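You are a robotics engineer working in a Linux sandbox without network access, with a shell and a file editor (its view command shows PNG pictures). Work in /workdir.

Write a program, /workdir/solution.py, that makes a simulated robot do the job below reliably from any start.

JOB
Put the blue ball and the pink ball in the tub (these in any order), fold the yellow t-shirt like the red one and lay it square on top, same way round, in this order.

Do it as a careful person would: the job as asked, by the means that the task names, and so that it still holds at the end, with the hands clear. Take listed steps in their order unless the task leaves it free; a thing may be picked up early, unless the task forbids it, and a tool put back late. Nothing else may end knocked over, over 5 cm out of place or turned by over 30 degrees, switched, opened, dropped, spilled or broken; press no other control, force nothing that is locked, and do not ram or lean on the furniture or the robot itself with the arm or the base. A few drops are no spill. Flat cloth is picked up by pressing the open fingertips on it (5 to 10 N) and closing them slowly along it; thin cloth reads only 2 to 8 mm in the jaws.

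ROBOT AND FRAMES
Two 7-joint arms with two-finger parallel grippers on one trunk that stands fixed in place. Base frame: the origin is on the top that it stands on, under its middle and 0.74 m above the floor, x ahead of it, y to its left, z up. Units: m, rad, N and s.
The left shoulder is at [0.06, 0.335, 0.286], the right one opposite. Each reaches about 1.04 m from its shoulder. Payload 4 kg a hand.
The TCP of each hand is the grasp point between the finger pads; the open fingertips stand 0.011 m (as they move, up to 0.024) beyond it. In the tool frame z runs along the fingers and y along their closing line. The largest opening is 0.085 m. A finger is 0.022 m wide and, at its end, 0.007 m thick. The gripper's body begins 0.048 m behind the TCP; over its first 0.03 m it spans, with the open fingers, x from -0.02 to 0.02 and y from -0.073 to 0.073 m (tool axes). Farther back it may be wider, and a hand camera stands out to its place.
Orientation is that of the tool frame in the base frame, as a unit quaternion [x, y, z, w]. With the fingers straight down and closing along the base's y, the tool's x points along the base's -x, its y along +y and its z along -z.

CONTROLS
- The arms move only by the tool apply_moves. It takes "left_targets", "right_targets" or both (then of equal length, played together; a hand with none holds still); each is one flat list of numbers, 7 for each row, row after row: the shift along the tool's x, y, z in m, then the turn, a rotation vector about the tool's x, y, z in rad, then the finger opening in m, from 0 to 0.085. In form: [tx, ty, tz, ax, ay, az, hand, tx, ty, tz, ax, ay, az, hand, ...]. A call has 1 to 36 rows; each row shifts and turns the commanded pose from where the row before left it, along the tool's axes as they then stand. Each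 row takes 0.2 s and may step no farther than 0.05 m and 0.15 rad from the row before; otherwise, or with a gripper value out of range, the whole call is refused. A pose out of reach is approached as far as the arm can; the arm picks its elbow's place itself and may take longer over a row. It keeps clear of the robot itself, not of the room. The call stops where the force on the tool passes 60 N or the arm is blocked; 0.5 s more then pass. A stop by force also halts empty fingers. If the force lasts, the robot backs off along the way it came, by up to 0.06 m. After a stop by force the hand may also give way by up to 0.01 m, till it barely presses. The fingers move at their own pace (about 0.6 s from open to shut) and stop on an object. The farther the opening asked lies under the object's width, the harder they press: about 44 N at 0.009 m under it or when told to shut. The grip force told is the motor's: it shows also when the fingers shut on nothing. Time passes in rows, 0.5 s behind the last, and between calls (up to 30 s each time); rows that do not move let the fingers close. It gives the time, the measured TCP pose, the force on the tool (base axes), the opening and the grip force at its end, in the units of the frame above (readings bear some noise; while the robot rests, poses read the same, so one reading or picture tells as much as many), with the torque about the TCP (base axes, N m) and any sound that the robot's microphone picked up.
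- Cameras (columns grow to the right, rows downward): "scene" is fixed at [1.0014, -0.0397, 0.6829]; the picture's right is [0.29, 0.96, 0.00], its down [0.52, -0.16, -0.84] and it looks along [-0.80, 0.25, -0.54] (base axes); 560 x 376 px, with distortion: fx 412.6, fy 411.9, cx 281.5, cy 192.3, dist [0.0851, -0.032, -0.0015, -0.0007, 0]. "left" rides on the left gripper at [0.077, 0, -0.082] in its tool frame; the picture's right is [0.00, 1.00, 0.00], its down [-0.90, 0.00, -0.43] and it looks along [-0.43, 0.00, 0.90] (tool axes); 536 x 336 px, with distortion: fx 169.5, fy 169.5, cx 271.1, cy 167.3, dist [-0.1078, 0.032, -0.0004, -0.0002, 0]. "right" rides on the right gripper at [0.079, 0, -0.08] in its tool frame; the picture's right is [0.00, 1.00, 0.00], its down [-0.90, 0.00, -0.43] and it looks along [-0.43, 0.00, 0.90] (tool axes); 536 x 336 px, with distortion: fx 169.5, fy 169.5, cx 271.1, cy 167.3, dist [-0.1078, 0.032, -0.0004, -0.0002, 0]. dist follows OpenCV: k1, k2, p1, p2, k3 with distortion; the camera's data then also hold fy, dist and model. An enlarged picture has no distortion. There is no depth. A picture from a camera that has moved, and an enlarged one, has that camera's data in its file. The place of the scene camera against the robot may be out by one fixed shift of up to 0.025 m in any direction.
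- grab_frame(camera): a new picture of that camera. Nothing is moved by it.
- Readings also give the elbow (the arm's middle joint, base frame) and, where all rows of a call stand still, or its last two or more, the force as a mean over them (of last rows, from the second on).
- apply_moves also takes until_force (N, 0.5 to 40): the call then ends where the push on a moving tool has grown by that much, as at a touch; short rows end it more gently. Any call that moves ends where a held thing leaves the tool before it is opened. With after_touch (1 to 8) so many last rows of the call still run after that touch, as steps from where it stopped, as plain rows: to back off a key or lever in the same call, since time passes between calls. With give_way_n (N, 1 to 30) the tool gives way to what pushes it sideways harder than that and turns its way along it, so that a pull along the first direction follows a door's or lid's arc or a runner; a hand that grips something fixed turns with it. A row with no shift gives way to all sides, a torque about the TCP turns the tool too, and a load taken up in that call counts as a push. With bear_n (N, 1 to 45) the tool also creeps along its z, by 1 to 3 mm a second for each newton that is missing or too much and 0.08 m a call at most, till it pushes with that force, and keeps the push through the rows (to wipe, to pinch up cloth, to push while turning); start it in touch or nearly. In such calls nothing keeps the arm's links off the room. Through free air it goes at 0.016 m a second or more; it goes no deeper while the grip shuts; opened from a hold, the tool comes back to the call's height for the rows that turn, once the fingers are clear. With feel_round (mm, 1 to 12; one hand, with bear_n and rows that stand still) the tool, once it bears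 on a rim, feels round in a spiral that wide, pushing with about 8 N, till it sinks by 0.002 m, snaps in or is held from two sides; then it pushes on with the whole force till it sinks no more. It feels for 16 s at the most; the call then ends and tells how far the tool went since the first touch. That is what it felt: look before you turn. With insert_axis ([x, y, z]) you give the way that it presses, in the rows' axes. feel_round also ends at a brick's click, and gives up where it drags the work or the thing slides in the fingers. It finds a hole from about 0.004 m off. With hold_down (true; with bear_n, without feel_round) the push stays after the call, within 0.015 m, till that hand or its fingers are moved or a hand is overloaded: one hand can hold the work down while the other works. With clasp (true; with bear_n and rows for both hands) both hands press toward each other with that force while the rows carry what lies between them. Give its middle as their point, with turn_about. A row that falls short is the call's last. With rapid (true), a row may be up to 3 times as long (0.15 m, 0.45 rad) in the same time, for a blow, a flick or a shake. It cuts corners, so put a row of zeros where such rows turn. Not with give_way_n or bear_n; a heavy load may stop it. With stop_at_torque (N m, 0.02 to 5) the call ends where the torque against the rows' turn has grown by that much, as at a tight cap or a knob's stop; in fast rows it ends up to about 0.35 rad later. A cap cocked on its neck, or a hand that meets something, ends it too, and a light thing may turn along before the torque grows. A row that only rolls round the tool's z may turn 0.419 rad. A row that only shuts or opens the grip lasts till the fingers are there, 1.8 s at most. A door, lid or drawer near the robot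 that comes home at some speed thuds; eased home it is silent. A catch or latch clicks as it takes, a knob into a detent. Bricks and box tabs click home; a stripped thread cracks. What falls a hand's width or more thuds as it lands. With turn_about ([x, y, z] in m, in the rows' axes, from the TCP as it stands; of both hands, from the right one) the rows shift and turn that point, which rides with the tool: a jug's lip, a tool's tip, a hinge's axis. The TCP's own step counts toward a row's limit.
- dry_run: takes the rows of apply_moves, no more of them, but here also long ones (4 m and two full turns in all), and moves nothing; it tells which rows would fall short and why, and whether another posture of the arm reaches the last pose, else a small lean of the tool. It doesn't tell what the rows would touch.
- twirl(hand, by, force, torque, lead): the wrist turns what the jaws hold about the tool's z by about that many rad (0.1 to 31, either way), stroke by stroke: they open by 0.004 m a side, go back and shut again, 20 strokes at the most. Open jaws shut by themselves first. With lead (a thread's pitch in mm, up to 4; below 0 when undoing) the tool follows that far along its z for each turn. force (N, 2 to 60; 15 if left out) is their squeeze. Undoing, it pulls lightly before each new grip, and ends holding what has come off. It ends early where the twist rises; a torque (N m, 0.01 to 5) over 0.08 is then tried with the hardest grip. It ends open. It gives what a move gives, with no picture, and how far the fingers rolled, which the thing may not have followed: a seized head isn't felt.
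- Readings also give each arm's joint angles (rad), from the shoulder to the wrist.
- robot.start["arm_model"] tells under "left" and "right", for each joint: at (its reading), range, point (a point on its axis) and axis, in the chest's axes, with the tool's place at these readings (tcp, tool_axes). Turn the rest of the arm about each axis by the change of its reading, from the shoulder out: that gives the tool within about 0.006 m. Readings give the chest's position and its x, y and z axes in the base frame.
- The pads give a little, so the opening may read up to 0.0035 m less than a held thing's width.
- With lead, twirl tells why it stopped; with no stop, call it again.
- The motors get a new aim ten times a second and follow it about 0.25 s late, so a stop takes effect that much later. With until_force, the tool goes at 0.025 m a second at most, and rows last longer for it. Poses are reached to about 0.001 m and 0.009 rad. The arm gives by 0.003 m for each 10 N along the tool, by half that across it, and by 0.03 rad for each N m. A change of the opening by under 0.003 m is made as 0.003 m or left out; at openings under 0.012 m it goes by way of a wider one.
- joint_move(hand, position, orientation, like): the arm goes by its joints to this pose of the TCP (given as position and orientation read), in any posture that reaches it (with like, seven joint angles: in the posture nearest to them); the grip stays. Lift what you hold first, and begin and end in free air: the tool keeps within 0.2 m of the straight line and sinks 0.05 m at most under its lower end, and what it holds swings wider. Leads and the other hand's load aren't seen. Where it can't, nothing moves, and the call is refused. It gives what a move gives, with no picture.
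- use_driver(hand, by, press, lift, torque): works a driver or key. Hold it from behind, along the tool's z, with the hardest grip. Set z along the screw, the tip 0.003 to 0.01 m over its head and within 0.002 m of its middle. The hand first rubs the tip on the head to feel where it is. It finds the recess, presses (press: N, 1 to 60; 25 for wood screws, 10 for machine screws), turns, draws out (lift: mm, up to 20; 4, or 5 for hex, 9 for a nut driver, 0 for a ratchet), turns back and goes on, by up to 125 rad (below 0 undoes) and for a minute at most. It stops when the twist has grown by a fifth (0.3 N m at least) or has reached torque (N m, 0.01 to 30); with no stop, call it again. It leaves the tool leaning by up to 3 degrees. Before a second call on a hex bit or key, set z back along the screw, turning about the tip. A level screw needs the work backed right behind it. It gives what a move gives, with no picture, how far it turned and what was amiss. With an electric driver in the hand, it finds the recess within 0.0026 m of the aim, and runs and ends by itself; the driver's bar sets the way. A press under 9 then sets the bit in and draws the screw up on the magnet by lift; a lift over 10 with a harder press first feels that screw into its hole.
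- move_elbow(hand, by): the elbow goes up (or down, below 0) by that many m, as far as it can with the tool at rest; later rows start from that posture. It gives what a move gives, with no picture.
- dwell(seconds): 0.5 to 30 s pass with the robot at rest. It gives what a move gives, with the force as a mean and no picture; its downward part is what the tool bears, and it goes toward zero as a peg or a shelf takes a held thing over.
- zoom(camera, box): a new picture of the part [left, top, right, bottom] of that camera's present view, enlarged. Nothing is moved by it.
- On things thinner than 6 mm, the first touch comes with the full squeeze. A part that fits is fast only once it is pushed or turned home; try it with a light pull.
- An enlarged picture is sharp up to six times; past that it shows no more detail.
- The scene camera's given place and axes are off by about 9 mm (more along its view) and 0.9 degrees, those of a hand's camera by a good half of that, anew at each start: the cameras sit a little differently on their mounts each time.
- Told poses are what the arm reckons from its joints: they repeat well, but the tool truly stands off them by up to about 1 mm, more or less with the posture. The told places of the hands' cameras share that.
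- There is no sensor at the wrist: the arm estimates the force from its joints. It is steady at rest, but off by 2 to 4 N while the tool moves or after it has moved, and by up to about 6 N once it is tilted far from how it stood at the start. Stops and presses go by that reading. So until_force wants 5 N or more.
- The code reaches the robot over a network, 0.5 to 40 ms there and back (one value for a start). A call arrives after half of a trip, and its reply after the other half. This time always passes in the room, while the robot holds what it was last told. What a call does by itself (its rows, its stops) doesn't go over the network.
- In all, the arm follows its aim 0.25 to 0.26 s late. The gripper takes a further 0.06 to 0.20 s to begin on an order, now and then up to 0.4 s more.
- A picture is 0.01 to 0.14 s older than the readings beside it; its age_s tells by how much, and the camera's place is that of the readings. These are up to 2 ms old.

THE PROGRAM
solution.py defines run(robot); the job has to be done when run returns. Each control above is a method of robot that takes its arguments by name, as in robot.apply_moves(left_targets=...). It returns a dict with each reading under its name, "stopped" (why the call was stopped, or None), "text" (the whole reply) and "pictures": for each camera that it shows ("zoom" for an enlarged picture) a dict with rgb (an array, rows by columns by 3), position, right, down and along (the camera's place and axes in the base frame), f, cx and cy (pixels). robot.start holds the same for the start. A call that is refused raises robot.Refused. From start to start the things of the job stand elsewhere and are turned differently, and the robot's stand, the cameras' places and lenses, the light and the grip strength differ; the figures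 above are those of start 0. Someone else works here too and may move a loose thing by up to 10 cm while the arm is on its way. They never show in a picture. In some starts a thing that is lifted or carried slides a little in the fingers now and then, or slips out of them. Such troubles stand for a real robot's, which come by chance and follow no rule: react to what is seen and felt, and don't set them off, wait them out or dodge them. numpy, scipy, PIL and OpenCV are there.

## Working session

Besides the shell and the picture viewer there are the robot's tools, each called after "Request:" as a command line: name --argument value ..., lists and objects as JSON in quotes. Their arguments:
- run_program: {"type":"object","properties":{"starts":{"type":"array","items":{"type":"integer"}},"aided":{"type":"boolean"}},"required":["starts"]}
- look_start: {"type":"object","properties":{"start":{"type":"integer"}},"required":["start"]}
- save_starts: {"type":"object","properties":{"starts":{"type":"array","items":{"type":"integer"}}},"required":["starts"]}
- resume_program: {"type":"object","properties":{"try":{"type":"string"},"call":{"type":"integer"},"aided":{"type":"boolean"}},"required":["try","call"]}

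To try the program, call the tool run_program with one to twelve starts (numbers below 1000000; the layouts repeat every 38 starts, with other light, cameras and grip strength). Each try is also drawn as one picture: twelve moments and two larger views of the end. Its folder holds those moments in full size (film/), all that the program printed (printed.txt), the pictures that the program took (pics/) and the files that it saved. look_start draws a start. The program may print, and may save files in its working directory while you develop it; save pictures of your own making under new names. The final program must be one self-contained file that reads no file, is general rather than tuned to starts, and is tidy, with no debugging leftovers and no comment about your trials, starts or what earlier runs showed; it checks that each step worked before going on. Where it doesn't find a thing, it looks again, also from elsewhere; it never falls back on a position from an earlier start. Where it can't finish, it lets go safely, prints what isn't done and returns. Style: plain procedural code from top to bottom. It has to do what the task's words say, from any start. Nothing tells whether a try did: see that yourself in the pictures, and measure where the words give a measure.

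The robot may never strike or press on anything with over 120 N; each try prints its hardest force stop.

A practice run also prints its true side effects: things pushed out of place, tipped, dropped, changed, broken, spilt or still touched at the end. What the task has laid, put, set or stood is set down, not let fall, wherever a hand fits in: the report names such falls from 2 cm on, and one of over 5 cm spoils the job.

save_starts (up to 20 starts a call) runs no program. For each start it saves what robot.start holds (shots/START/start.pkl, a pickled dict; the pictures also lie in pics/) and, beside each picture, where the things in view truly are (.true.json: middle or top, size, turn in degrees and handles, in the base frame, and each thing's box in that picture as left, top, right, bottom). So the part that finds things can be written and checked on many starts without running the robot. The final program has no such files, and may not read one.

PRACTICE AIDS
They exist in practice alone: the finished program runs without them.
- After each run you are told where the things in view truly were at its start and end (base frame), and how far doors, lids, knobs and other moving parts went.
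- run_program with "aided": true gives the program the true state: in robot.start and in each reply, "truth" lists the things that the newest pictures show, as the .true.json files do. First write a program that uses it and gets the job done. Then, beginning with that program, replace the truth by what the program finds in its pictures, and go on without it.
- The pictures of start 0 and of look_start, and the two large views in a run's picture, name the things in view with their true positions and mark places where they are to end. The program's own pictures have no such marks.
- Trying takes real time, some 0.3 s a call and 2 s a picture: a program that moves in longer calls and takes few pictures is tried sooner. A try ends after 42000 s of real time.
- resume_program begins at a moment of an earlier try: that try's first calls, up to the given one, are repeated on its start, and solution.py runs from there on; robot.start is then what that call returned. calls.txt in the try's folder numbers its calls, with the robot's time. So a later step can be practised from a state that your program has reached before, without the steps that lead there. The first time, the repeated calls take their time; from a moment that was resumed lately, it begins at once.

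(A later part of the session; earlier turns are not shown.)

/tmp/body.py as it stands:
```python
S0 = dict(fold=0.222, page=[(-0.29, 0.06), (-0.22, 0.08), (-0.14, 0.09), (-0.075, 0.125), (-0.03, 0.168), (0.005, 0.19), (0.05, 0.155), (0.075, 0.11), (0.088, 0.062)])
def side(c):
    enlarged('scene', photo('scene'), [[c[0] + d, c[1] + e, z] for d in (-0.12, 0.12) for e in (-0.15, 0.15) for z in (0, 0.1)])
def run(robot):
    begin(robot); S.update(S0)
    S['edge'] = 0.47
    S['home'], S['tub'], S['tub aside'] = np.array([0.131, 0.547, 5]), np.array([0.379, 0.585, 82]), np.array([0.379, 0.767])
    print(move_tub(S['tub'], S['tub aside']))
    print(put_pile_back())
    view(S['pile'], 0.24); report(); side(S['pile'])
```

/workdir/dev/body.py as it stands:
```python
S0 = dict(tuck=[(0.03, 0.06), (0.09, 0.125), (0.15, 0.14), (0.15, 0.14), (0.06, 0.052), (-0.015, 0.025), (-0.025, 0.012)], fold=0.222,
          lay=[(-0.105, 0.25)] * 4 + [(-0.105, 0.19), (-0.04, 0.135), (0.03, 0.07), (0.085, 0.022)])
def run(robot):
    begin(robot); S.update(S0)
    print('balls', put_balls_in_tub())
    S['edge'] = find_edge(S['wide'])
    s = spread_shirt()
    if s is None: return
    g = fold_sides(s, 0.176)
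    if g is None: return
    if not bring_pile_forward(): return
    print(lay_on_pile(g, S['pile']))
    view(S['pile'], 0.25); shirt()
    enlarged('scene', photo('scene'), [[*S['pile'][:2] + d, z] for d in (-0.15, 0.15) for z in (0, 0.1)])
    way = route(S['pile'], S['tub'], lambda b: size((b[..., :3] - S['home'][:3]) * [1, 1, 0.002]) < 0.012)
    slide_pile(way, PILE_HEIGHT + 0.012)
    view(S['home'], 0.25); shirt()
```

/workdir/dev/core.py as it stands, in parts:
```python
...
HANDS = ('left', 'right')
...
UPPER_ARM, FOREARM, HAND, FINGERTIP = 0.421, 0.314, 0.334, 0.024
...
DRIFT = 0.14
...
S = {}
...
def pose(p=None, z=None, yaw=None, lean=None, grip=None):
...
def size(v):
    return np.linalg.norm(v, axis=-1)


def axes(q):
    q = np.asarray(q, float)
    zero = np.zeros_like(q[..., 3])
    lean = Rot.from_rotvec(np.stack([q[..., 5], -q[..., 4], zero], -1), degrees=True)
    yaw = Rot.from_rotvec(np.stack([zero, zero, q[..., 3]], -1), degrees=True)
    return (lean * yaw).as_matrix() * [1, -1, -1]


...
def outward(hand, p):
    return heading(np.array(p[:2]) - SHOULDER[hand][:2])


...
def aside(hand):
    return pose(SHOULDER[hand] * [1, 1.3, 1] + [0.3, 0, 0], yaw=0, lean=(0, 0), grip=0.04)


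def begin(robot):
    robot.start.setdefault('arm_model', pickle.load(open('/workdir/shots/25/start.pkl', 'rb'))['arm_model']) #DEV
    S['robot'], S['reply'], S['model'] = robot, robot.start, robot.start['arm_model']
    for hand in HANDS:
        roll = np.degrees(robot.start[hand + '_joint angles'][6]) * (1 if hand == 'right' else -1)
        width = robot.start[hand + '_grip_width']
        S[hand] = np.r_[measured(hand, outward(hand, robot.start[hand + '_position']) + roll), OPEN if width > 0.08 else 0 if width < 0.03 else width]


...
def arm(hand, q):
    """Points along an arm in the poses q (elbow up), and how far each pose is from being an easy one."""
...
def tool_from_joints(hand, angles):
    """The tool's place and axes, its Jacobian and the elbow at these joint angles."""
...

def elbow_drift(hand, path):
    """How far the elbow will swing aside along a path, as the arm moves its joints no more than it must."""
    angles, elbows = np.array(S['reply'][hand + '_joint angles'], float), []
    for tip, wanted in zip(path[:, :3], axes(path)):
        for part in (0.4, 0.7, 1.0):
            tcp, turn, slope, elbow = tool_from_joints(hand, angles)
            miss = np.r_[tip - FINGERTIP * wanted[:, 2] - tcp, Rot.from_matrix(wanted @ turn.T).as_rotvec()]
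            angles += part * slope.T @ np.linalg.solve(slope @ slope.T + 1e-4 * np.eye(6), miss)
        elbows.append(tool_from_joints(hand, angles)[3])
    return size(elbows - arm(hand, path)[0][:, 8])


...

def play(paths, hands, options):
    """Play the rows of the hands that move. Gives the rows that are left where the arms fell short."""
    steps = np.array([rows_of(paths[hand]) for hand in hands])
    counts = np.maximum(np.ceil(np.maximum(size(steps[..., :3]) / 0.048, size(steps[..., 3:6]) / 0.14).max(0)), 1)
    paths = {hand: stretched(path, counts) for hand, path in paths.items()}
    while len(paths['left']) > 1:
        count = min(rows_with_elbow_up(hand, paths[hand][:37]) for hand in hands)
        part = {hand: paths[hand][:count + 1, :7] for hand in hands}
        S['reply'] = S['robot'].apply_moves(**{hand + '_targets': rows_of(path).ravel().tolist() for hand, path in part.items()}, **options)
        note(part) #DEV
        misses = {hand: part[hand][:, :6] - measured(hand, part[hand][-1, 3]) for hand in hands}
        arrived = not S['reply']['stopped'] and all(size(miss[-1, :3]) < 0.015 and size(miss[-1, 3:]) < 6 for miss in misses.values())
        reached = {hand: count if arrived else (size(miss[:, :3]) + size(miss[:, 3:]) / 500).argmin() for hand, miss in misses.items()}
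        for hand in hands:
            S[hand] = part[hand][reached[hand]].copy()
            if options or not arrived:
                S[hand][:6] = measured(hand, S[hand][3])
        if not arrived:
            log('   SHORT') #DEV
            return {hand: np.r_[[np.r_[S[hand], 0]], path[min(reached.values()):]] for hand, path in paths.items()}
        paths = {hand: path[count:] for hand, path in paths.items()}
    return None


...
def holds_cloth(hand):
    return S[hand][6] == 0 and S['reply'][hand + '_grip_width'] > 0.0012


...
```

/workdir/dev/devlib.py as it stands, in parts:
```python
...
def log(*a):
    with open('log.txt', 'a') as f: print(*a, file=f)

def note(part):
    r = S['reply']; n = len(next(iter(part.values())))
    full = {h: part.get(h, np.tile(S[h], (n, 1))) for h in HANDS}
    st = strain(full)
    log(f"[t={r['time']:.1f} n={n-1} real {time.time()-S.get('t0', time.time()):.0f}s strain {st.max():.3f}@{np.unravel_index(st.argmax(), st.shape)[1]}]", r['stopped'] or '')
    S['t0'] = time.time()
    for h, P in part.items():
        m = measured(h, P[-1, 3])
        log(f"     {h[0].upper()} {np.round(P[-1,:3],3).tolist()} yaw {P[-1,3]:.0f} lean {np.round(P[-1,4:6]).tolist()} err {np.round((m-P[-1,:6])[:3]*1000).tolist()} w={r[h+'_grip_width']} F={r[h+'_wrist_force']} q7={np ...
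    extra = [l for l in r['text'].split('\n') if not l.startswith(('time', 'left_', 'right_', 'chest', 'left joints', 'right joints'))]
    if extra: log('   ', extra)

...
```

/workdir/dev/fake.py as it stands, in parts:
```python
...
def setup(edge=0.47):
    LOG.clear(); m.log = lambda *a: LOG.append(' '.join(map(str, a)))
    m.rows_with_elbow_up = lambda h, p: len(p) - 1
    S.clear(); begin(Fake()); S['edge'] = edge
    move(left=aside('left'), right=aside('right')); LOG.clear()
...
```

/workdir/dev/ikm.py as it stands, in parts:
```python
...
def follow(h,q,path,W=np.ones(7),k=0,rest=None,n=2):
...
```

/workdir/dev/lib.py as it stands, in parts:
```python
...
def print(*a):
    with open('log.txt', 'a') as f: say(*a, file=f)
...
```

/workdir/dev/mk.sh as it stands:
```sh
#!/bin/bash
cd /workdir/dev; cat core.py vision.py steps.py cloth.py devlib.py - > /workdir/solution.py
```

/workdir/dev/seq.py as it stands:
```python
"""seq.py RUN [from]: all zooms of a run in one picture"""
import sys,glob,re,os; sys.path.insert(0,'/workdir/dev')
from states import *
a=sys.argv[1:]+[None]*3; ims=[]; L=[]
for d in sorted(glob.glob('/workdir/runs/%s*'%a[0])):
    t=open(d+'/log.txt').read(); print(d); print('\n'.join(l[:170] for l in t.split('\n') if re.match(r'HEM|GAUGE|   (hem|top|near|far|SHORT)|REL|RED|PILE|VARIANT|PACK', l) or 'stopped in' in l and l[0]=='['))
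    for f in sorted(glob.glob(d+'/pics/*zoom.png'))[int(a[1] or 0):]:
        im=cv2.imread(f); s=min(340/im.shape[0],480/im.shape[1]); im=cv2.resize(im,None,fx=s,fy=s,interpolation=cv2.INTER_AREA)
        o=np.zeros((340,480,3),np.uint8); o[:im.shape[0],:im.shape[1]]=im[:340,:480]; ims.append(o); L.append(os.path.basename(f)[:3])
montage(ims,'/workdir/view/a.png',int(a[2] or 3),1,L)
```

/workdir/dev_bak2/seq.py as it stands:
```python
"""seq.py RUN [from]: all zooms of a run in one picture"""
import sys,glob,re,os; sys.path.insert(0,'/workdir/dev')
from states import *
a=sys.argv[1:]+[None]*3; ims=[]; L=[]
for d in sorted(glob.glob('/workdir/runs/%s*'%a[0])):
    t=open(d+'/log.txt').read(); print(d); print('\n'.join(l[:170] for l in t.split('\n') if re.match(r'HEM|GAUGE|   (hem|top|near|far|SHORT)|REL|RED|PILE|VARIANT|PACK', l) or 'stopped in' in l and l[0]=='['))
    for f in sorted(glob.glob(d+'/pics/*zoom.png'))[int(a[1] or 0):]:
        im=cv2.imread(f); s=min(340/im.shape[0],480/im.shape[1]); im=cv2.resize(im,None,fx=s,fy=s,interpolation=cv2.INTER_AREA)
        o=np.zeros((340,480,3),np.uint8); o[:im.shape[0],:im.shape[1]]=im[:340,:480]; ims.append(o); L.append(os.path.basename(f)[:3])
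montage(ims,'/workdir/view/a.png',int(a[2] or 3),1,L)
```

Request:
resume_program --try "037_start25" --call 122 --aided true

```text
start 25: the program ran to its end; ended at 462 s after 154 calls; force stops 0; side effects: ld pile was pushed out of place; picture: runs/039_start25/film.png
truly, at the start (base frame, m): blue ball middle [0.311, 0.327, 0.024], turned 6.0 degrees; tub top [0.38, 0.583, 0.004], turned 82.0 degrees; pink ball middle [0.336, 0.225, 0.024], turned -5.0 degrees; yellow t-shirt middle [0.276, -0.096, 0.029], its own corners (two of the hem, then the upper outer ends) [[0.345, -0.065, 0.002], [0.314, -0.058, 0.001], [0.224, -0.13, 0.001], [0.357, -0.026, 0.002]], the middle of its top edge [0.344, -0.114, 0.036], 22% lying open; tub middle [0.38, 0.583, 0.015], turned 82.0 degrees; folded red t-shirt middle [0.127, 0.548, 0.031], turned 101.0 degrees; folded green t-shirt middle [0.116, 0.536, 0.01], turned 99.0 degrees
truly, at the end (base frame, m): blue ball middle [0.404, 0.806, 0.029], turned 64.0 degrees; tub top [0.391, 0.768, 0.004], turned 82.0 degrees; pink ball middle [0.379, 0.75, 0.028], turned -54.0 degrees; yellow t-shirt middle [0.323, 0.264, 0.055], its own corners (two of the hem, then the upper outer ends) [[0.267, 0.182, 0.046], [0.243, 0.289, 0.048], [0.315, 0.312, 0.053], [0.276, 0.256, 0.045]], the middle of its top edge [0.203, 0.239, 0.043], 30% lying open; folded red t-shirt middle [0.303, 0.257, 0.031], turned 103.0 degrees; folded green t-shirt middle [0.294, 0.262, 0.01], turned 107.0 degrees
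True
False
```

```bash
cd /workdir; cut -c1-200 runs/039_start25/log.txt | grep -v '^     ' | tail -60; python dev/seq.py 039 0 4 >/dev/null
```

```text
[t=387.3 n=11 real 3s strain 0.000@0] 
    ['right hand out of reach, approached as far as the arm can: row 3 (row 3: joint 1 at its end (1 is at the shoulder); short by 0.006 m and 0.0 rad)']
   SHORT
   ELBOW right 0.28 0.28 -> [0.28 0.26] 0.9 s
[t=390.5 n=9 real 2s strain 0.000@0] 
    ['right hand out of reach, approached as far as the arm can: row 1 (row 1: joint 1 at its end (1 is at the shoulder); short by 0.006 m and 0.0 rad)']
   SHORT
   ELBOW right 0.28 0.28 -> [0.28 0.28] 0.9 s
[t=394.1 n=3 real 2s strain 0.000@0] 
[t=396.2 n=8 real 1s strain 0.000@0] 
[t=399.0 n=10 real 2s strain 0.000@0] 
[t=403.0 n=16 real 3s strain 0.000@0] 
PILE [0.307, 0.271, 10.954, 0.228, 0.209, 0.06]
RED [0.303, 0.257, 0.031] 103.0
   ELBOW right 0.28 0.28 -> [0.19 0.16] 1.9 s
[t=406.0 n=11 real 3s strain 0.000@0] 
    ['right hand out of reach, approached as far as the arm can: row 3 (row 3: joint 1 at its end (1 is at the shoulder); short by 0.006 m and 0.0 rad)']
   SHORT
   ELBOW right 0.28 0.28 -> [0.28 0.26] 0.9 s
[t=409.9 n=10 real 2s strain 0.000@0] 
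    ['right hand out of reach, approached as far as the arm can: row 2 (row 2: joint 1 at its end (1 is at the shoulder); short by 0.005 m and 0.0 rad)']
   SHORT
   ELBOW right 0.28 0.29 -> [0.28 0.29] 0.8 s
[t=413.5 n=3 real 2s strain 0.000@0] 
[t=415.7 n=8 real 1s strain 0.000@0] 
[t=418.5 n=10 real 3s strain 0.000@0] 
[t=422.5 n=16 real 3s strain 0.000@0] 
PILE [0.307, 0.27, 11.31, 0.228, 0.209, 0.06]
RED [0.303, 0.257, 0.031] 103.0
   ELBOW right 0.29 0.29 -> [0.2  0.17] 1.9 s
[t=426.0 n=11 real 3s strain 0.000@0] 
    ['right hand out of reach, approached as far as the arm can: row 3 (row 3: joint 1 at its end (1 is at the shoulder); short by 0.006 m and 0.0 rad)']
   SHORT
   ELBOW right 0.28 0.28 -> [0.28 0.26] 0.9 s
[t=429.9 n=10 real 2s strain 0.000@0] 
    ['right hand out of reach, approached as far as the arm can: row 2 (row 2: joint 1 at its end (1 is at the shoulder); short by 0.005 m and 0.0 rad)']
   SHORT
   ELBOW right 0.28 0.28 -> [0.28 0.28] 0.8 s
[t=434.7 n=3 real 3s strain 0.000@0] 
[t=436.9 n=8 real 1s strain 0.000@0] 
[t=439.6 n=10 real 3s strain 0.000@0] 
[t=443.6 n=16 real 3s strain 0.000@0] 
PILE [0.306, 0.271, 10.954, 0.229, 0.209, 0.06]
RED [0.303, 0.257, 0.031] 103.0
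   ELBOW right 0.28 0.28 -> [0.19 0.16] 1.9 s
[t=447.0 n=11 real 3s strain 0.000@0] 
    ['right hand out of reach, approached as far as the arm can: row 3 (row 3: joint 1 at its end (1 is at the shoulder); short by 0.007 m and 0.0 rad)']
   SHORT
   ELBOW right 0.27 0.27 -> [0.27 0.25] 0.8 s
[t=450.9 n=10 real 2s strain 0.000@0] 
    ['right hand out of reach, approached as far as the arm can: row 2 (row 2: joint 1 at its end (1 is at the shoulder); short by 0.006 m and 0.0 rad)']
   SHORT
   ELBOW right 0.28 0.28 -> [0.28 0.28] 0.8 s
[t=454.4 n=3 real 2s strain 0.000@0] 
   ELBOW right 0.28 0.28 -> [0.19 0.06] 1.7 s
[t=462.4 n=26 real 5s strain 0.000@0] 
RED [0.303, 0.257, 0.031] 103.0
SHIRT [0.323, 0.264, 0.055] [[0.267, 0.182, 0.046], [0.243, 0.289, 0.048], [0.315, 0.312, 0.053], [0.276, 0.256, 0.045]] neck [0.203, 0.239, 0.043] open 0.3 top 0.081
REL box [[122, -74], [119, 86], [-87, 93], [-103, -83]] top 0.081
REL centre [21, 2, 55] corners [[-52, -65, 46], [-51, 45, 48], [24, 51, 53], [-27, 5, 45]] neck [-101, 5, 43]
```

View /workdir/view/a.png

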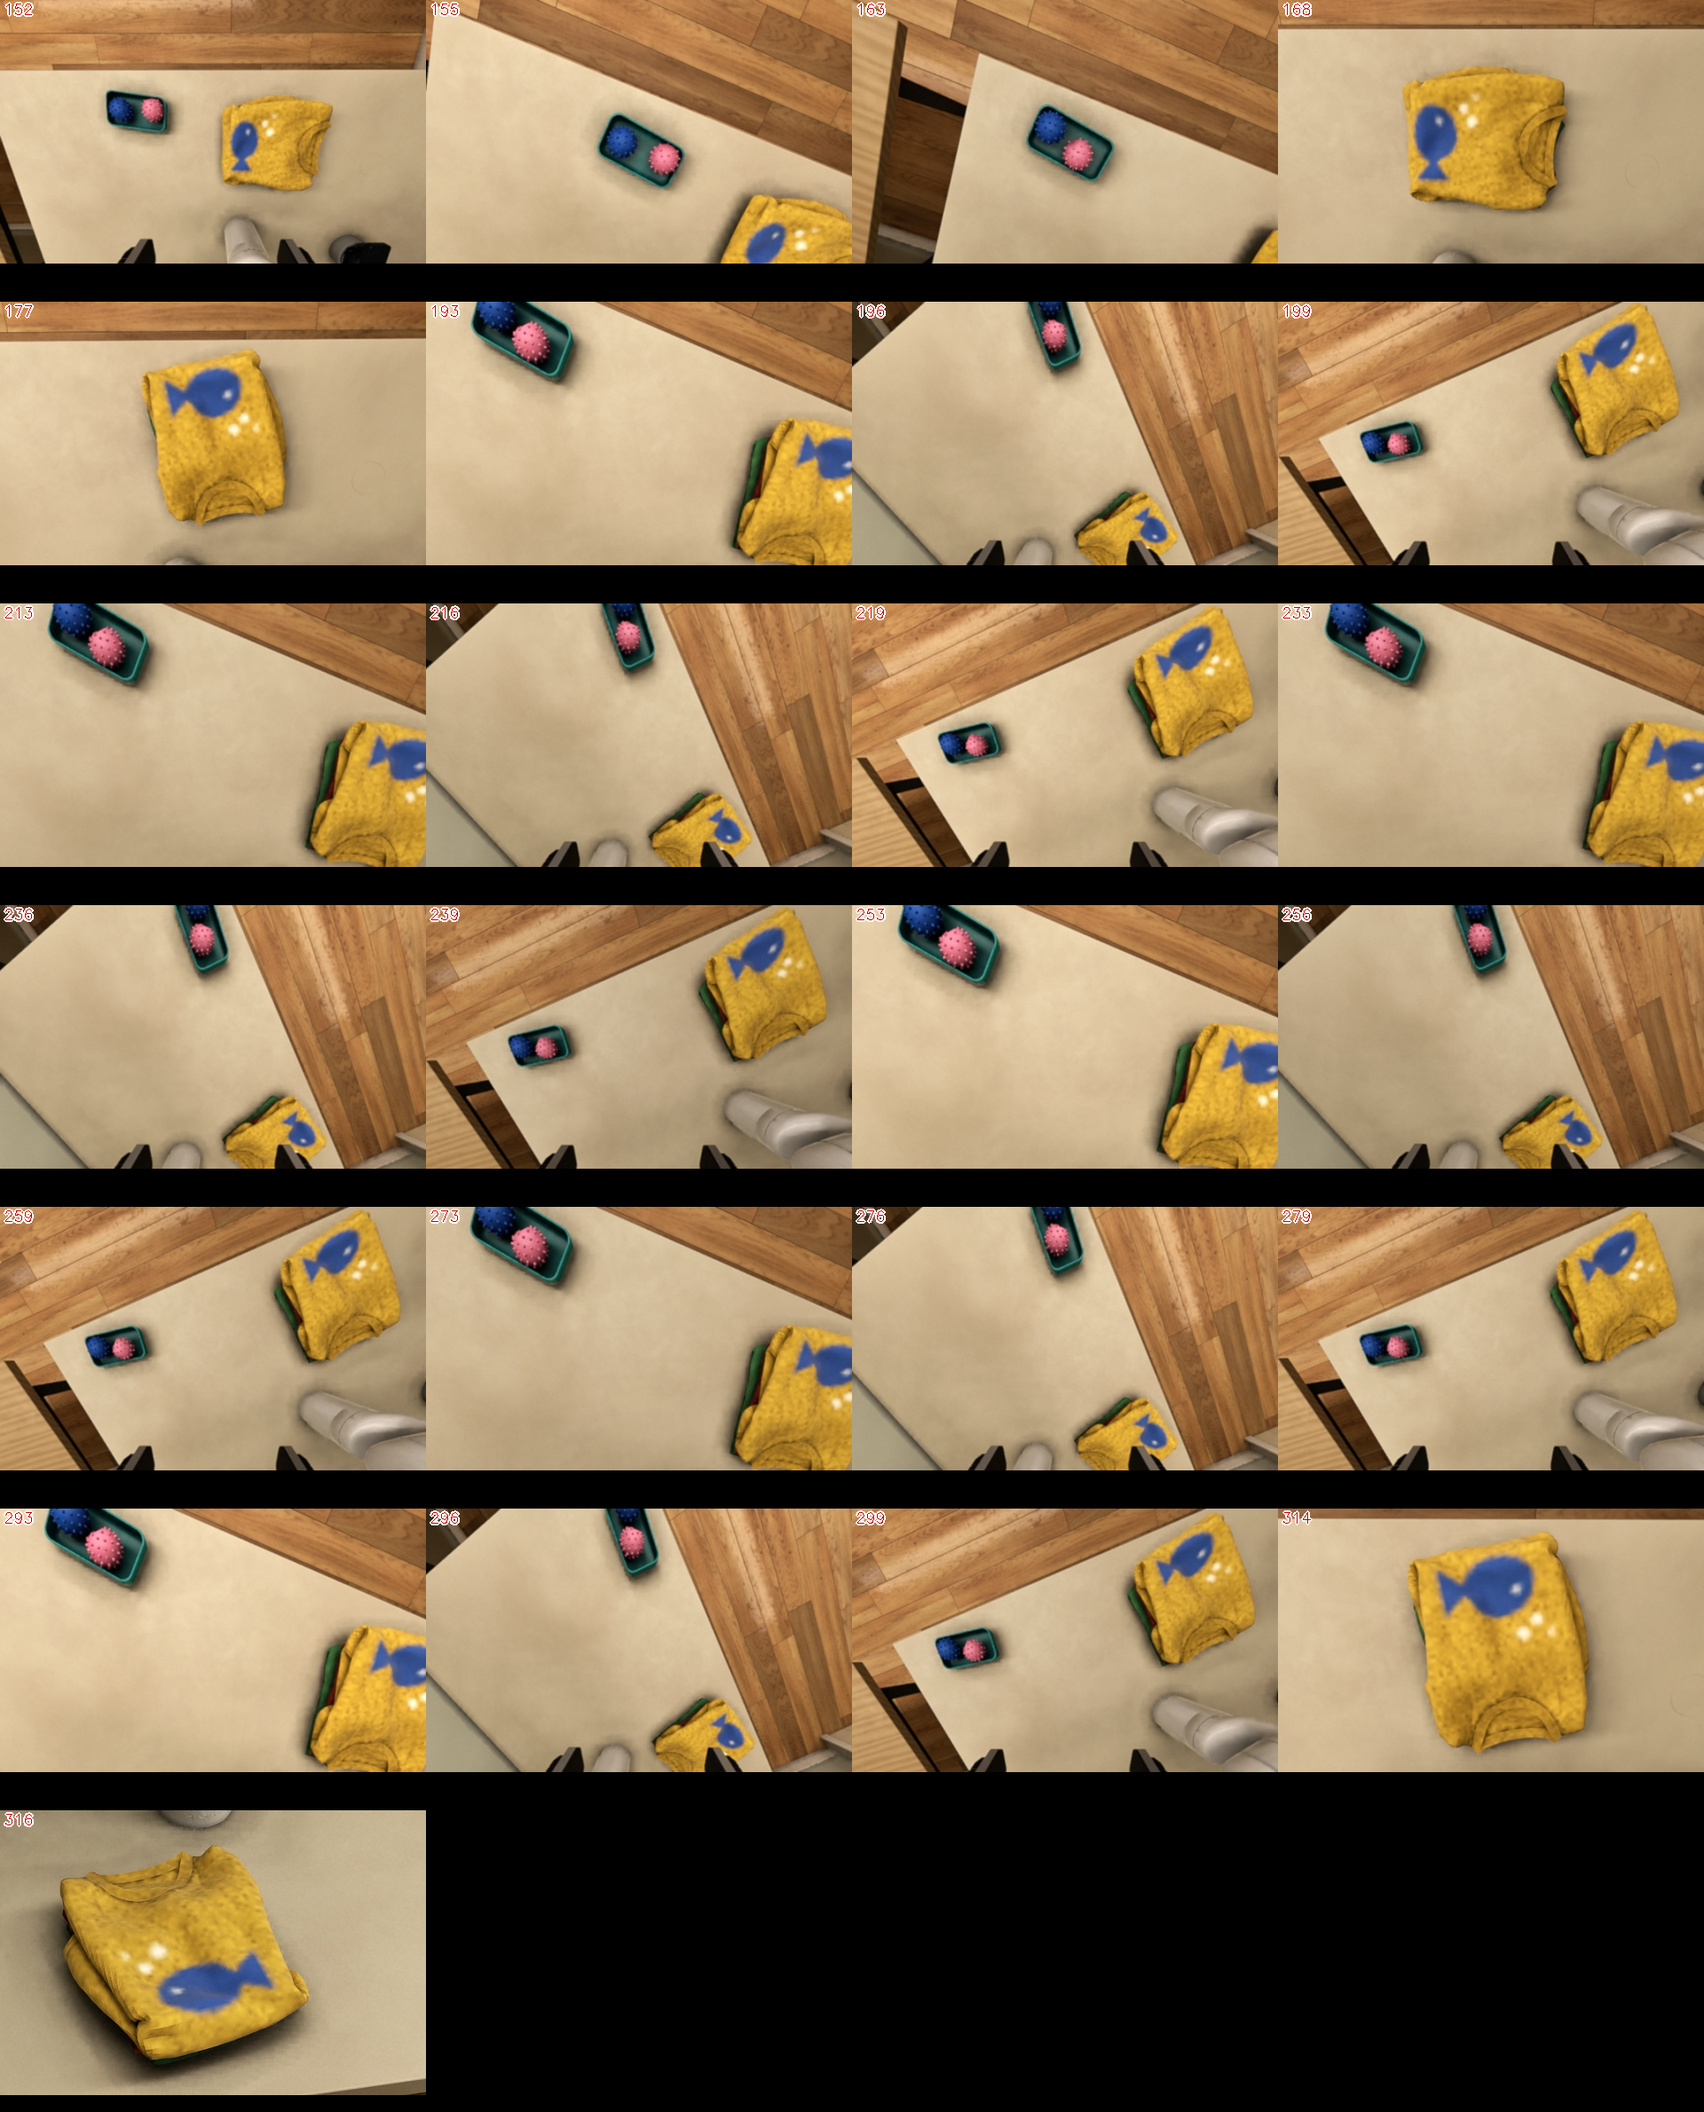

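```bash
cd /workdir; cut -c1-230 runs/039_start25/log.txt | sed -n 14,62p; python - <<'E'
import pickle,numpy as np
s=pickle.load(open('/workdir/shots/25/start.pkl','rb'))
for h in ('left','right'):
    m=s['arm_model'][h]
    for k in m: print(h,k,np.round(m[k],3).tolist())
E
```

```text
TUB [0.39, 0.766, 82.235, 0.133, 0.074]
[t=296.5 n=12 real 3s strain 0.000@9] 
     L [0.234, 0.291, 0.366] yaw 2 lean [7.0, 0.0] err [-2.0, 2.0, 1.0] w=0.0851 F=[0.6, -0.8, -0.1] q7=2 elb [-0.02, -0.09, -0.01]
   ELBOW left 0.09 0.14 -> [0.09 0.14] 0.8 s
[t=298.2 n=2 real 1s strain 0.000@9] 
     L [0.227, 0.25, 0.366] yaw 0 lean [8.0, 0.0] err [-1.0, 2.0, 1.0] w=0.0851 F=[-0.3, -0.9, -0.7] q7=7 elb [-0.05, -0.13, -0.01]
PILE [0.301, 0.262, 86.987, 0.234, 0.198, 0.06]
RED [0.301, 0.256, 0.031] 180.0
   ELBOW left 0.14 0.14 -> [0.1  0.04] 1.6 s
[t=307.6 n=36 real 40s strain 0.018@18] 
     L [0.435, 0.234, 0.012] yaw 14 lean [-24.0, -3.0] err [0.0, -1.0, 2.0] w=0.0 F=[2.4, 0.6, 2.1] q7=24 elb [0.01, 0.04, -0.0]
     R [0.166, 0.29, 0.012] yaw 14 lean [-0.0, 24.0] err [-3.0, -0.0, 0.0] w=0.0 F=[-2.7, 1.0, 1.8] q7=-8 elb [-0.08, 0.02, -0.01]
[t=309.6 n=7 real 15s strain 0.008@21] 
     L [0.5, 0.217, 0.131] yaw 5 lean [-24.0, -1.0] err [-0.0, -0.0, 2.0] w=0.0 F=[-0.3, -0.4, -1.8] q7=19 elb [0.01, 0.03, -0.0]
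     R [0.154, 0.256, 0.131] yaw 5 lean [-0.0, 24.0] err [-1.0, -0.0, 0.0] w=0.0 F=[-0.1, 1.9, 1.4] q7=-30 elb [-0.1, 0.03, -0.02]
   ELBOW right 0.11 0.22 -> [0.06 0.1 ] 1.5 s
[t=316.0 n=19 real 5s strain 0.000@0] 
     L [0.237, 0.262, 0.366] yaw 0 lean [8.0, 0.0] err [-1.0, 1.0, 1.0] w=0.0847 F=[0.5, -1.1, -1.1] q7=12 elb [-0.03, -0.08, -0.0]
     R [0.36, -0.436, 0.286] yaw 0 lean [0.0, 0.0] err [0.0, -0.0, -0.0] w=0.0409 F=[-1.2, 0.3, 1.8] q7=3 elb [-0.02, -0.09, -0.01]
PILE [0.309, 0.255, 9.462, 0.23, 0.198, 0.06]
RED [0.303, 0.257, 0.031] 103.0
   ELBOW right 0.09 0.19 -> [0.05 0.15] 1.5 s
[t=320.9 n=10 real 5s strain 0.000@0] 
     L [0.322, 0.52, 0.38] yaw 0 lean [1.0, 0.0] err [0.0, 1.0, -0.0] w=0.0536 F=[-1.1, -1.9, -0.8] q7=-38 elb [-0.0, 0.0, -0.0]
     R [0.337, -0.072, 0.199] yaw 69 lean [-2.0, 11.0] err [-0.0, -1.0, 0.0] w=0.0717 F=[-2.5, 0.9, 1.0] q7=9 elb [0.1, -0.1, -0.03]
   ELBOW right 0.15 0.2 -> [0.05 0.13] 1.8 s
[t=325.7 n=6 real 3s strain 0.000@0] 
     L [0.36, 0.636, 0.386] yaw 0 lean [0.0, 0.0] err [0.0, 1.0, -1.0] w=0.0403 F=[0.0, -2.1, -0.1] q7=-55 elb [0.04, -0.03, -0.0]
     R [0.326, 0.094, 0.085] yaw 99 lean [-4.0, 24.0] err [3.0, -35.0, 83.0] w=0.0851 F=[-0.5, 1.8, 0.9] q7=-2 elb [0.17, -0.17, -0.09]
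    ['right hand out of reach, approached as far as the arm can: row 4 (row 4: joint 1 at its end (1 is at the shoulder); short by 0.031 m and 0.105 rad)']
   SHORT
   ELBOW right 0.27 0.29 -> [0.27 0.27] 0.8 s
[t=330.3 n=8 real 3s strain 0.000@0] 
     L [0.36, 0.636, 0.386] yaw 0 lean [0.0, 0.0] err [0.0, 1.0, 1.0] w=0.0403 F=[-0.3, -1.6, -0.1] q7=-55 elb [0.04, -0.03, -0.01]
     R [0.322, 0.119, 0.003] yaw 99 lean [-5.0, 28.0] err [6.0, -49.0, 162.0] w=0.0851 F=[0.8, 1.1, -0.2] q7=-1 elb [0.13, -0.22, -0.04]
    ['right hand out of reach, approached as far as the arm can: row 2 (row 2: joint 1 at its end (1 is at the shoulder); short by 0.02 m and 0.07 rad)']
   SHORT
   ELBOW right 0.28 0.28 -> [0.28 0.28] 0.8 s
[t=333.9 n=3 real 3s strain 0.000@0] 
     R [0.33, 0.054, 0.17] yaw 96 lean [-3.0, 19.0] err [-0.0, 0.0, -0.0] w=0.0823 F=[-2.0, 1.9, 1.0] q7=1 elb [0.21, -0.13, -0.12]
[t=335.6 n=6 real 1s strain 0.000@0] 
     L [0.23, 0.525, 0.366] yaw 20 lean [7.0, 3.0] err [-0.0, 1.0, -1.0] w=0.0851 F=[0.6, -2.2, 0.3] q7=-22 elb [-0.06, 0.05, -0.0]
[t=338.4 n=10 real 3s strain 0.000@0] 
     L [0.258, 0.492, 0.366] yaw 60 lean [4.0, 7.0] err [-1.0, 0.0, -1.0] w=0.0851 F=[-0.6, -1.0, 0.1] q7=29 elb [-0.01, 0.02, -0.0]
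[t=342.5 n=16 real 3s strain 0.000@0] 
     L [0.23, 0.569, 0.366] yaw -20 lean [7.0, -3.0] err [0.0, -0.0, -0.0] w=0.0851 F=[0.4, -2.7, 0.1] q7=-77 elb [-0.04, 0.02, -0.0]
PILE [0.308, 0.27, 9.462, 0.23, 0.208, 0.06]
RED [0.303, 0.257, 0.031] 103.0
   ELBOW right 0.28 0.28 -> [0.19 0.16] 1.8 s
left at [-0.508, 0.403, 0.254, 1.46, -0.103, 1.291, -2.371]
left range [[-3.054, 3.054], [-2.199, 2.199], [-3.054, 3.054], [0.035, 2.531], [-3.054, 3.054], [-2.042, 2.042], [-3.054, 3.054]]
left point [[0.06, 0.33, -0.128], [0.057, 0.335, 0.0], [0.126, 0.38, 0.194], [0.203, 0.416, 0.386], [0.351, 0.551, 0.328], [0.424, 0.621, 0.299], [0.424, 0.621, 0.132]]
left axis [[0.0, 0.0, -1.0], [-0.486, 0.874, 0.0], [0.343, 0.191, 0.92], [-0.672, 0.734, 0.098], [0.69, 0.669, -0.276], [-0.696, 0.718, -0.0], [0.001, 0.0, -1.0]]Traceback (most recent call last):
  File "<stdin>", line 5, in <module>
    return _wrapfunc(a, 'round', decimals=decimals, out=out)
    return _wrapit(obj, method, *args, **kwds)
    result = getattr(arr, method)(*args, **kwds)
numpy._core._exceptions._UFuncOutputCastingError: Cannot cast ufunc 'multiply' output from dtype('float64') to dtype('bool') with casting rule 'same_kind'
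```

```bash
cd /workdir/dev; python - <<'E'
s=open('core.py').read()
a=s.index('def elbow_drift'); b=s.index('def play')
s=s[:a]+'''def follow(hand, angles, path, used=1):
    """The joint angles and the elbow along a path, as the arm moves the joints that it uses no more than it must."""
    postures, elbows = [], []
    for tip, wanted in zip(path[:, :3], axes(path)):
        for part in (0.4, 0.7, 1.0):
            tcp, turn, slope, elbow = tool_from_joints(hand, angles)
            miss, slope = np.r_[tip - FINGERTIP * wanted[:, 2] - tcp, Rot.from_matrix(wanted @ turn.T).as_rotvec()], slope * used
            angles = angles + part * slope.T @ np.linalg.solve(slope @ slope.T + 1e-4 * np.eye(6), miss)
        postures.append(angles)
        elbows.append(tool_from_joints(hand, angles)[3])
    return np.array(postures), np.array(elbows)


def elbow_drift(hand, path):
    """How far the elbow will swing aside along a path. A shoulder that winds up counts as a swing too."""
    postures, elbows = follow(hand, np.array(S['reply'][hand + '_joint angles'], float), path)
    return np.maximum(size(elbows - arm(hand, path)[0][:, 8]), 0.1 * abs(postures[:, 2]))


def set_elbow(hand):
    """Bring the elbow back up. A free hand in free air also unwinds its shoulder."""
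    q, side = S[hand], 1 if hand == 'right' else -1
    if q[2] > 0.095 and not holds_cloth(hand):
        guess = np.array([side * np.radians(outward(hand, q)), 0.3, 0, 1.5, 0, 1.3, side * np.radians(q[3] - outward(hand, q))])
        like = follow(hand, guess, np.tile(q, (4, 1)), np.arange(7) != 2)[0][-1]
        try:
            S['reply'] = S['robot'].joint_move(hand=hand, position=(q[:3] - FINGERTIP * axes(q)[:, 2]).tolist(),
                                               orientation=Rot.from_matrix(axes(q)).as_quat().tolist(), like=like.tolist())
            log('   JOINT', hand, np.round(like, 2).tolist(), S['reply'][hand + '_joint angles'], S['reply']['stopped']) #DEV
            return
        except S['robot'].Refused as refusal:
            log('   JOINT REFUSED', refusal, np.round(like, 2).tolist()) #DEV
            pass
    S['reply'] = S['robot'].move_elbow(hand=hand, by=0.1)


def rows_with_elbow_up(hand, path):
    """Set the elbow right if it has swung aside; gives the number of rows for which it will stay so."""
    drift = elbow_drift(hand, path)
    if drift.max() > DRIFT and drift[0] > 0.06:
        before = S['reply'] #DEV
        set_elbow(hand)
        log('   ELBOW', hand, round(drift[0], 2), round(drift.max(), 2), '->', np.round(elbow_drift(hand, path)[[0, -1]], 2), round(S['reply']['time'] - before['time'], 1), 's', np.round(before[hand + '_joint angles'][:3], 1)) #DEV
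        drift = elbow_drift(hand, path)
    too_far = drift > max(DRIFT, drift[0] + 0.03)
    return min(max(too_far.argmax() - 1, 3) if too_far.any() else 36, len(path) - 1)


'''+s[b:]
s=s.replace("""        for hand in HANDS:
            S['reply'] = S['robot'].move_elbow(hand=hand, by=0.1)
""","""        for hand in HANDS:
            set_elbow(hand)
""")
open('core.py','w').write(s)
s=open('devlib.py').read()
s=s.replace("""elb {np.round(r[h+'_elbow']-arm(h,P[-1:])[0][0,8],2).tolist()}")""","""elb {np.round(r[h+'_elbow']-arm(h,P[-1:])[0][0,8],2).tolist()} j {np.round(r[h+'_joint angles'][:3],1).tolist()}")""")
open('devlib.py','w').write(s)
E
./mk.sh < /tmp/body.py; cat > /tmp/j.py <<'E'
import sys,time; sys.path.insert(0,'/workdir/dev')
from fake import *
setup()
for hand in HANDS:
  side=1 if hand=='right' else -1
  for q in [aside(hand), pose([0.33,0.05],0.17,96 if side>0 else -90,(-3,19*side),0), pose([0.2,0.3*-side],0.15,0,(-20,0),0), pose([0.2,0.6*-side],0.15,-side*200,(0,0),0)]:
    guess = np.array([side * np.radians(outward(hand, q)), 0.3, 0, 1.5, 0, 1.3, side * np.radians(q[3] - outward(hand, q))])
    P,E=follow(hand, guess, np.tile(q, (4, 1)), np.arange(7) != 2)
    print(hand,np.round(P[-1],2),np.round(tool_from_joints(hand,P[-1])[0]-q[:3]+FINGERTIP*axes(q)[:,2],4), np.round(E[-1]-arm(hand,q[None])[0][0,8],3))
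E
python /tmp/j.py
```

```text
left [-0.34  0.04  0.    1.81 -0.    1.29  0.34] [-0. -0. -0.] [-0.001  0.001 -0.   ]
left [ 0.53  0.24  0.    2.06 -0.46  0.77  1.36] [-0.  0. -0.] [0.002 0.002 0.   ]
left [ 0.11  0.13  0.    2.31 -0.04  1.05 -0.08] [-0.  0.  0.] [-0.     0.002 -0.   ]
left [-1.1   0.18  0.    2.15 -0.    0.81 -2.39] [-0. -0.  0.] [-0.004  0.001 -0.001]
right [-0.34  0.04  0.    1.81  0.    1.29  0.34] [-0.  0. -0.] [-0.001 -0.001 -0.   ]
right [ 0.75  0.36  0.    1.88 -0.41  0.75  1.2 ] [-0. -0. -0.] [ 0.003 -0.002  0.001]
right [ 0.11  0.13  0.    2.31 -0.04  1.05 -0.08] [-0. -0.  0.] [-0.    -0.002 -0.   ]
right [-1.1   0.18  0.    2.15  0.    0.81 -2.39] [-0.  0.  0.] [-0.004 -0.001 -0.001]
```

Request:
resume_program --try "037_start25" --call 122 --aided true

```text
start 25: the program ran to its end; ended at 375 s after 50 calls; force stops 0; side effects: none; picture: runs/040_start25/film.png
truly, at the start (base frame, m): blue ball middle [0.311, 0.327, 0.024], turned 6.0 degrees; tub top [0.38, 0.583, 0.004], turned 82.0 degrees; pink ball middle [0.336, 0.225, 0.024], turned -5.0 degrees; yellow t-shirt middle [0.276, -0.096, 0.029], its own corners (two of the hem, then the upper outer ends) [[0.345, -0.065, 0.002], [0.314, -0.058, 0.001], [0.224, -0.13, 0.001], [0.357, -0.026, 0.002]], the middle of its top edge [0.344, -0.114, 0.036], 22% lying open; tub middle [0.38, 0.583, 0.015], turned 82.0 degrees; folded red t-shirt middle [0.127, 0.548, 0.031], turned 101.0 degrees; folded green t-shirt middle [0.116, 0.536, 0.01], turned 99.0 degrees
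truly, at the end (base frame, m): blue ball middle [0.37, 0.614, 0.029], turned 61.0 degrees; tub top [0.376, 0.582, 0.004], turned 83.0 degrees; pink ball middle [0.371, 0.543, 0.028], turned -63.0 degrees; yellow t-shirt middle [0.161, 0.56, 0.055], its own corners (two of the hem, then the upper outer ends) [[0.093, 0.487, 0.046], [0.086, 0.597, 0.048], [0.161, 0.609, 0.053], [0.114, 0.559, 0.045]], the middle of its top edge [0.038, 0.553, 0.043], 30% lying open; folded red t-shirt middle [0.141, 0.553, 0.031], turned 94.0 degrees; folded green t-shirt middle [0.148, 0.534, 0.01], turned 103.0 degrees
True
True
```

```bash
cd /workdir; cut -c1-200 runs/040_start25/log.txt | grep -v '^     ' | tail -60; sed -i 's/s=min(340\/im.shape\[0\],480\/im.shape\[1\])/s=min(260\/im.shape[0],400\/im.shape[1])/; s/np.zeros((340,480,3)/np.zeros((260,400,3)/; s/im\[:340,:480\]/im[:260,:400]/' dev/seq.py; python dev/seq.py 040 3 4 >/dev/null
```

```text
[t=278.3 n=7 real -0s strain 0.000@0] 
TUB [0.378, 0.583, 82.875, 0.133, 0.074]
[t=282.1 n=15 real 4s strain 0.000@0] 
[t=284.7 n=2 real 2s strain 0.000@8] 
[t=288.6 n=16 real 4s strain 0.000@8] 
[t=289.7 n=3 real 1s strain 0.000@0] 
[t=293.1 n=14 real 3s strain 0.000@0] 
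TUB [0.39, 0.768, 83.157, 0.133, 0.073]
[t=296.4 n=12 real 4s strain 0.000@9] 
[t=297.3 n=2 real 1s strain 0.000@9] 
PILE [0.3, 0.262, 88.409, 0.232, 0.197, 0.06]
RED [0.301, 0.256, 0.031] 180.0
[t=305.5 n=36 real 44s strain 0.018@18] 
[t=307.4 n=7 real 15s strain 0.009@21] 
   JOINT right [1.36, 0.56, 0.0, 1.73, -0.19, 0.45, -1.12] [1.374, 0.56, 0.01, 1.726, -0.194, 0.452, -1.121] None
   ELBOW right 0.11 0.23 -> [0.01 0.08] 3.0 s [1.8 0.6 0.7]
[t=315.2 n=19 real 6s strain 0.000@0] 
PILE [0.307, 0.249, 7.765, 0.228, 0.197, 0.06]
RED [0.302, 0.252, 0.031] 104.0
[t=322.5 n=31 real 6s strain 0.000@0] 
[t=327.9 n=24 real 37s strain 0.000@0] 
[t=329.6 n=5 real 3s strain 0.000@0] 
[t=334.8 n=19 real 3s strain 0.000@0] 
[t=335.8 n=2 real 1s strain 0.000@0] 
PILE [0.305, 0.535, 0.0, 0.228, 0.2, 0.06]
RED [0.3, 0.537, 0.031] 94.0
[t=340.4 n=15 real 4s strain 0.000@0] 
[t=343.8 n=14 real 25s strain 0.000@0] 
[t=345.4 n=5 real 3s strain 0.000@0] 
[t=348.2 n=7 real 2s strain 0.000@0] 
   JOINT left [-1.45, -0.31, 0.0, 1.93, -0.05, 1.47, 1.15] [-1.398, -0.311, 0.024, 1.932, -0.038, 1.473, 1.122] None
   ELBOW left 0.12 0.18 -> [0.01 0.05] 3.4 s [-0.6 -0.4  0.5]
[t=352.6 n=2 real 3s strain 0.000@0] 
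PILE [0.145, 0.551, 0.0, 0.228, 0.2, 0.06]
RED [0.141, 0.553, 0.031] 94.0
[t=355.5 n=10 real 3s strain 0.000@0] 
TUB [0.39, 0.768, 82.875, 0.134, 0.074]
[t=359.6 n=17 real 4s strain 0.000@0] 
[t=362.1 n=2 real 2s strain 0.000@0] 
[t=365.9 n=16 real 4s strain 0.000@0] 
[t=367.8 n=3 real 2s strain 0.000@0] 
[t=371.6 n=16 real 2s strain 0.000@0] 
TUB [0.375, 0.58, 82.725, 0.133, 0.073]
[t=374.6 n=8 real 3s strain 0.000@0] 
RED [0.141, 0.553, 0.031] 94.0
SHIRT [0.161, 0.56, 0.055] [[0.093, 0.487, 0.046], [0.086, 0.597, 0.048], [0.161, 0.609, 0.053], [0.114, 0.559, 0.045]] neck [0.038, 0.553, 0.043] open 0.3 top 0.081
REL box [[122, -73], [118, 89], [-87, 96], [-104, -81]] top 0.081
REL centre [20, 6, 55] corners [[-52, -62, 46], [-52, 48, 48], [24, 54, 53], [-27, 8, 45]] neck [-103, 7, 43]
```

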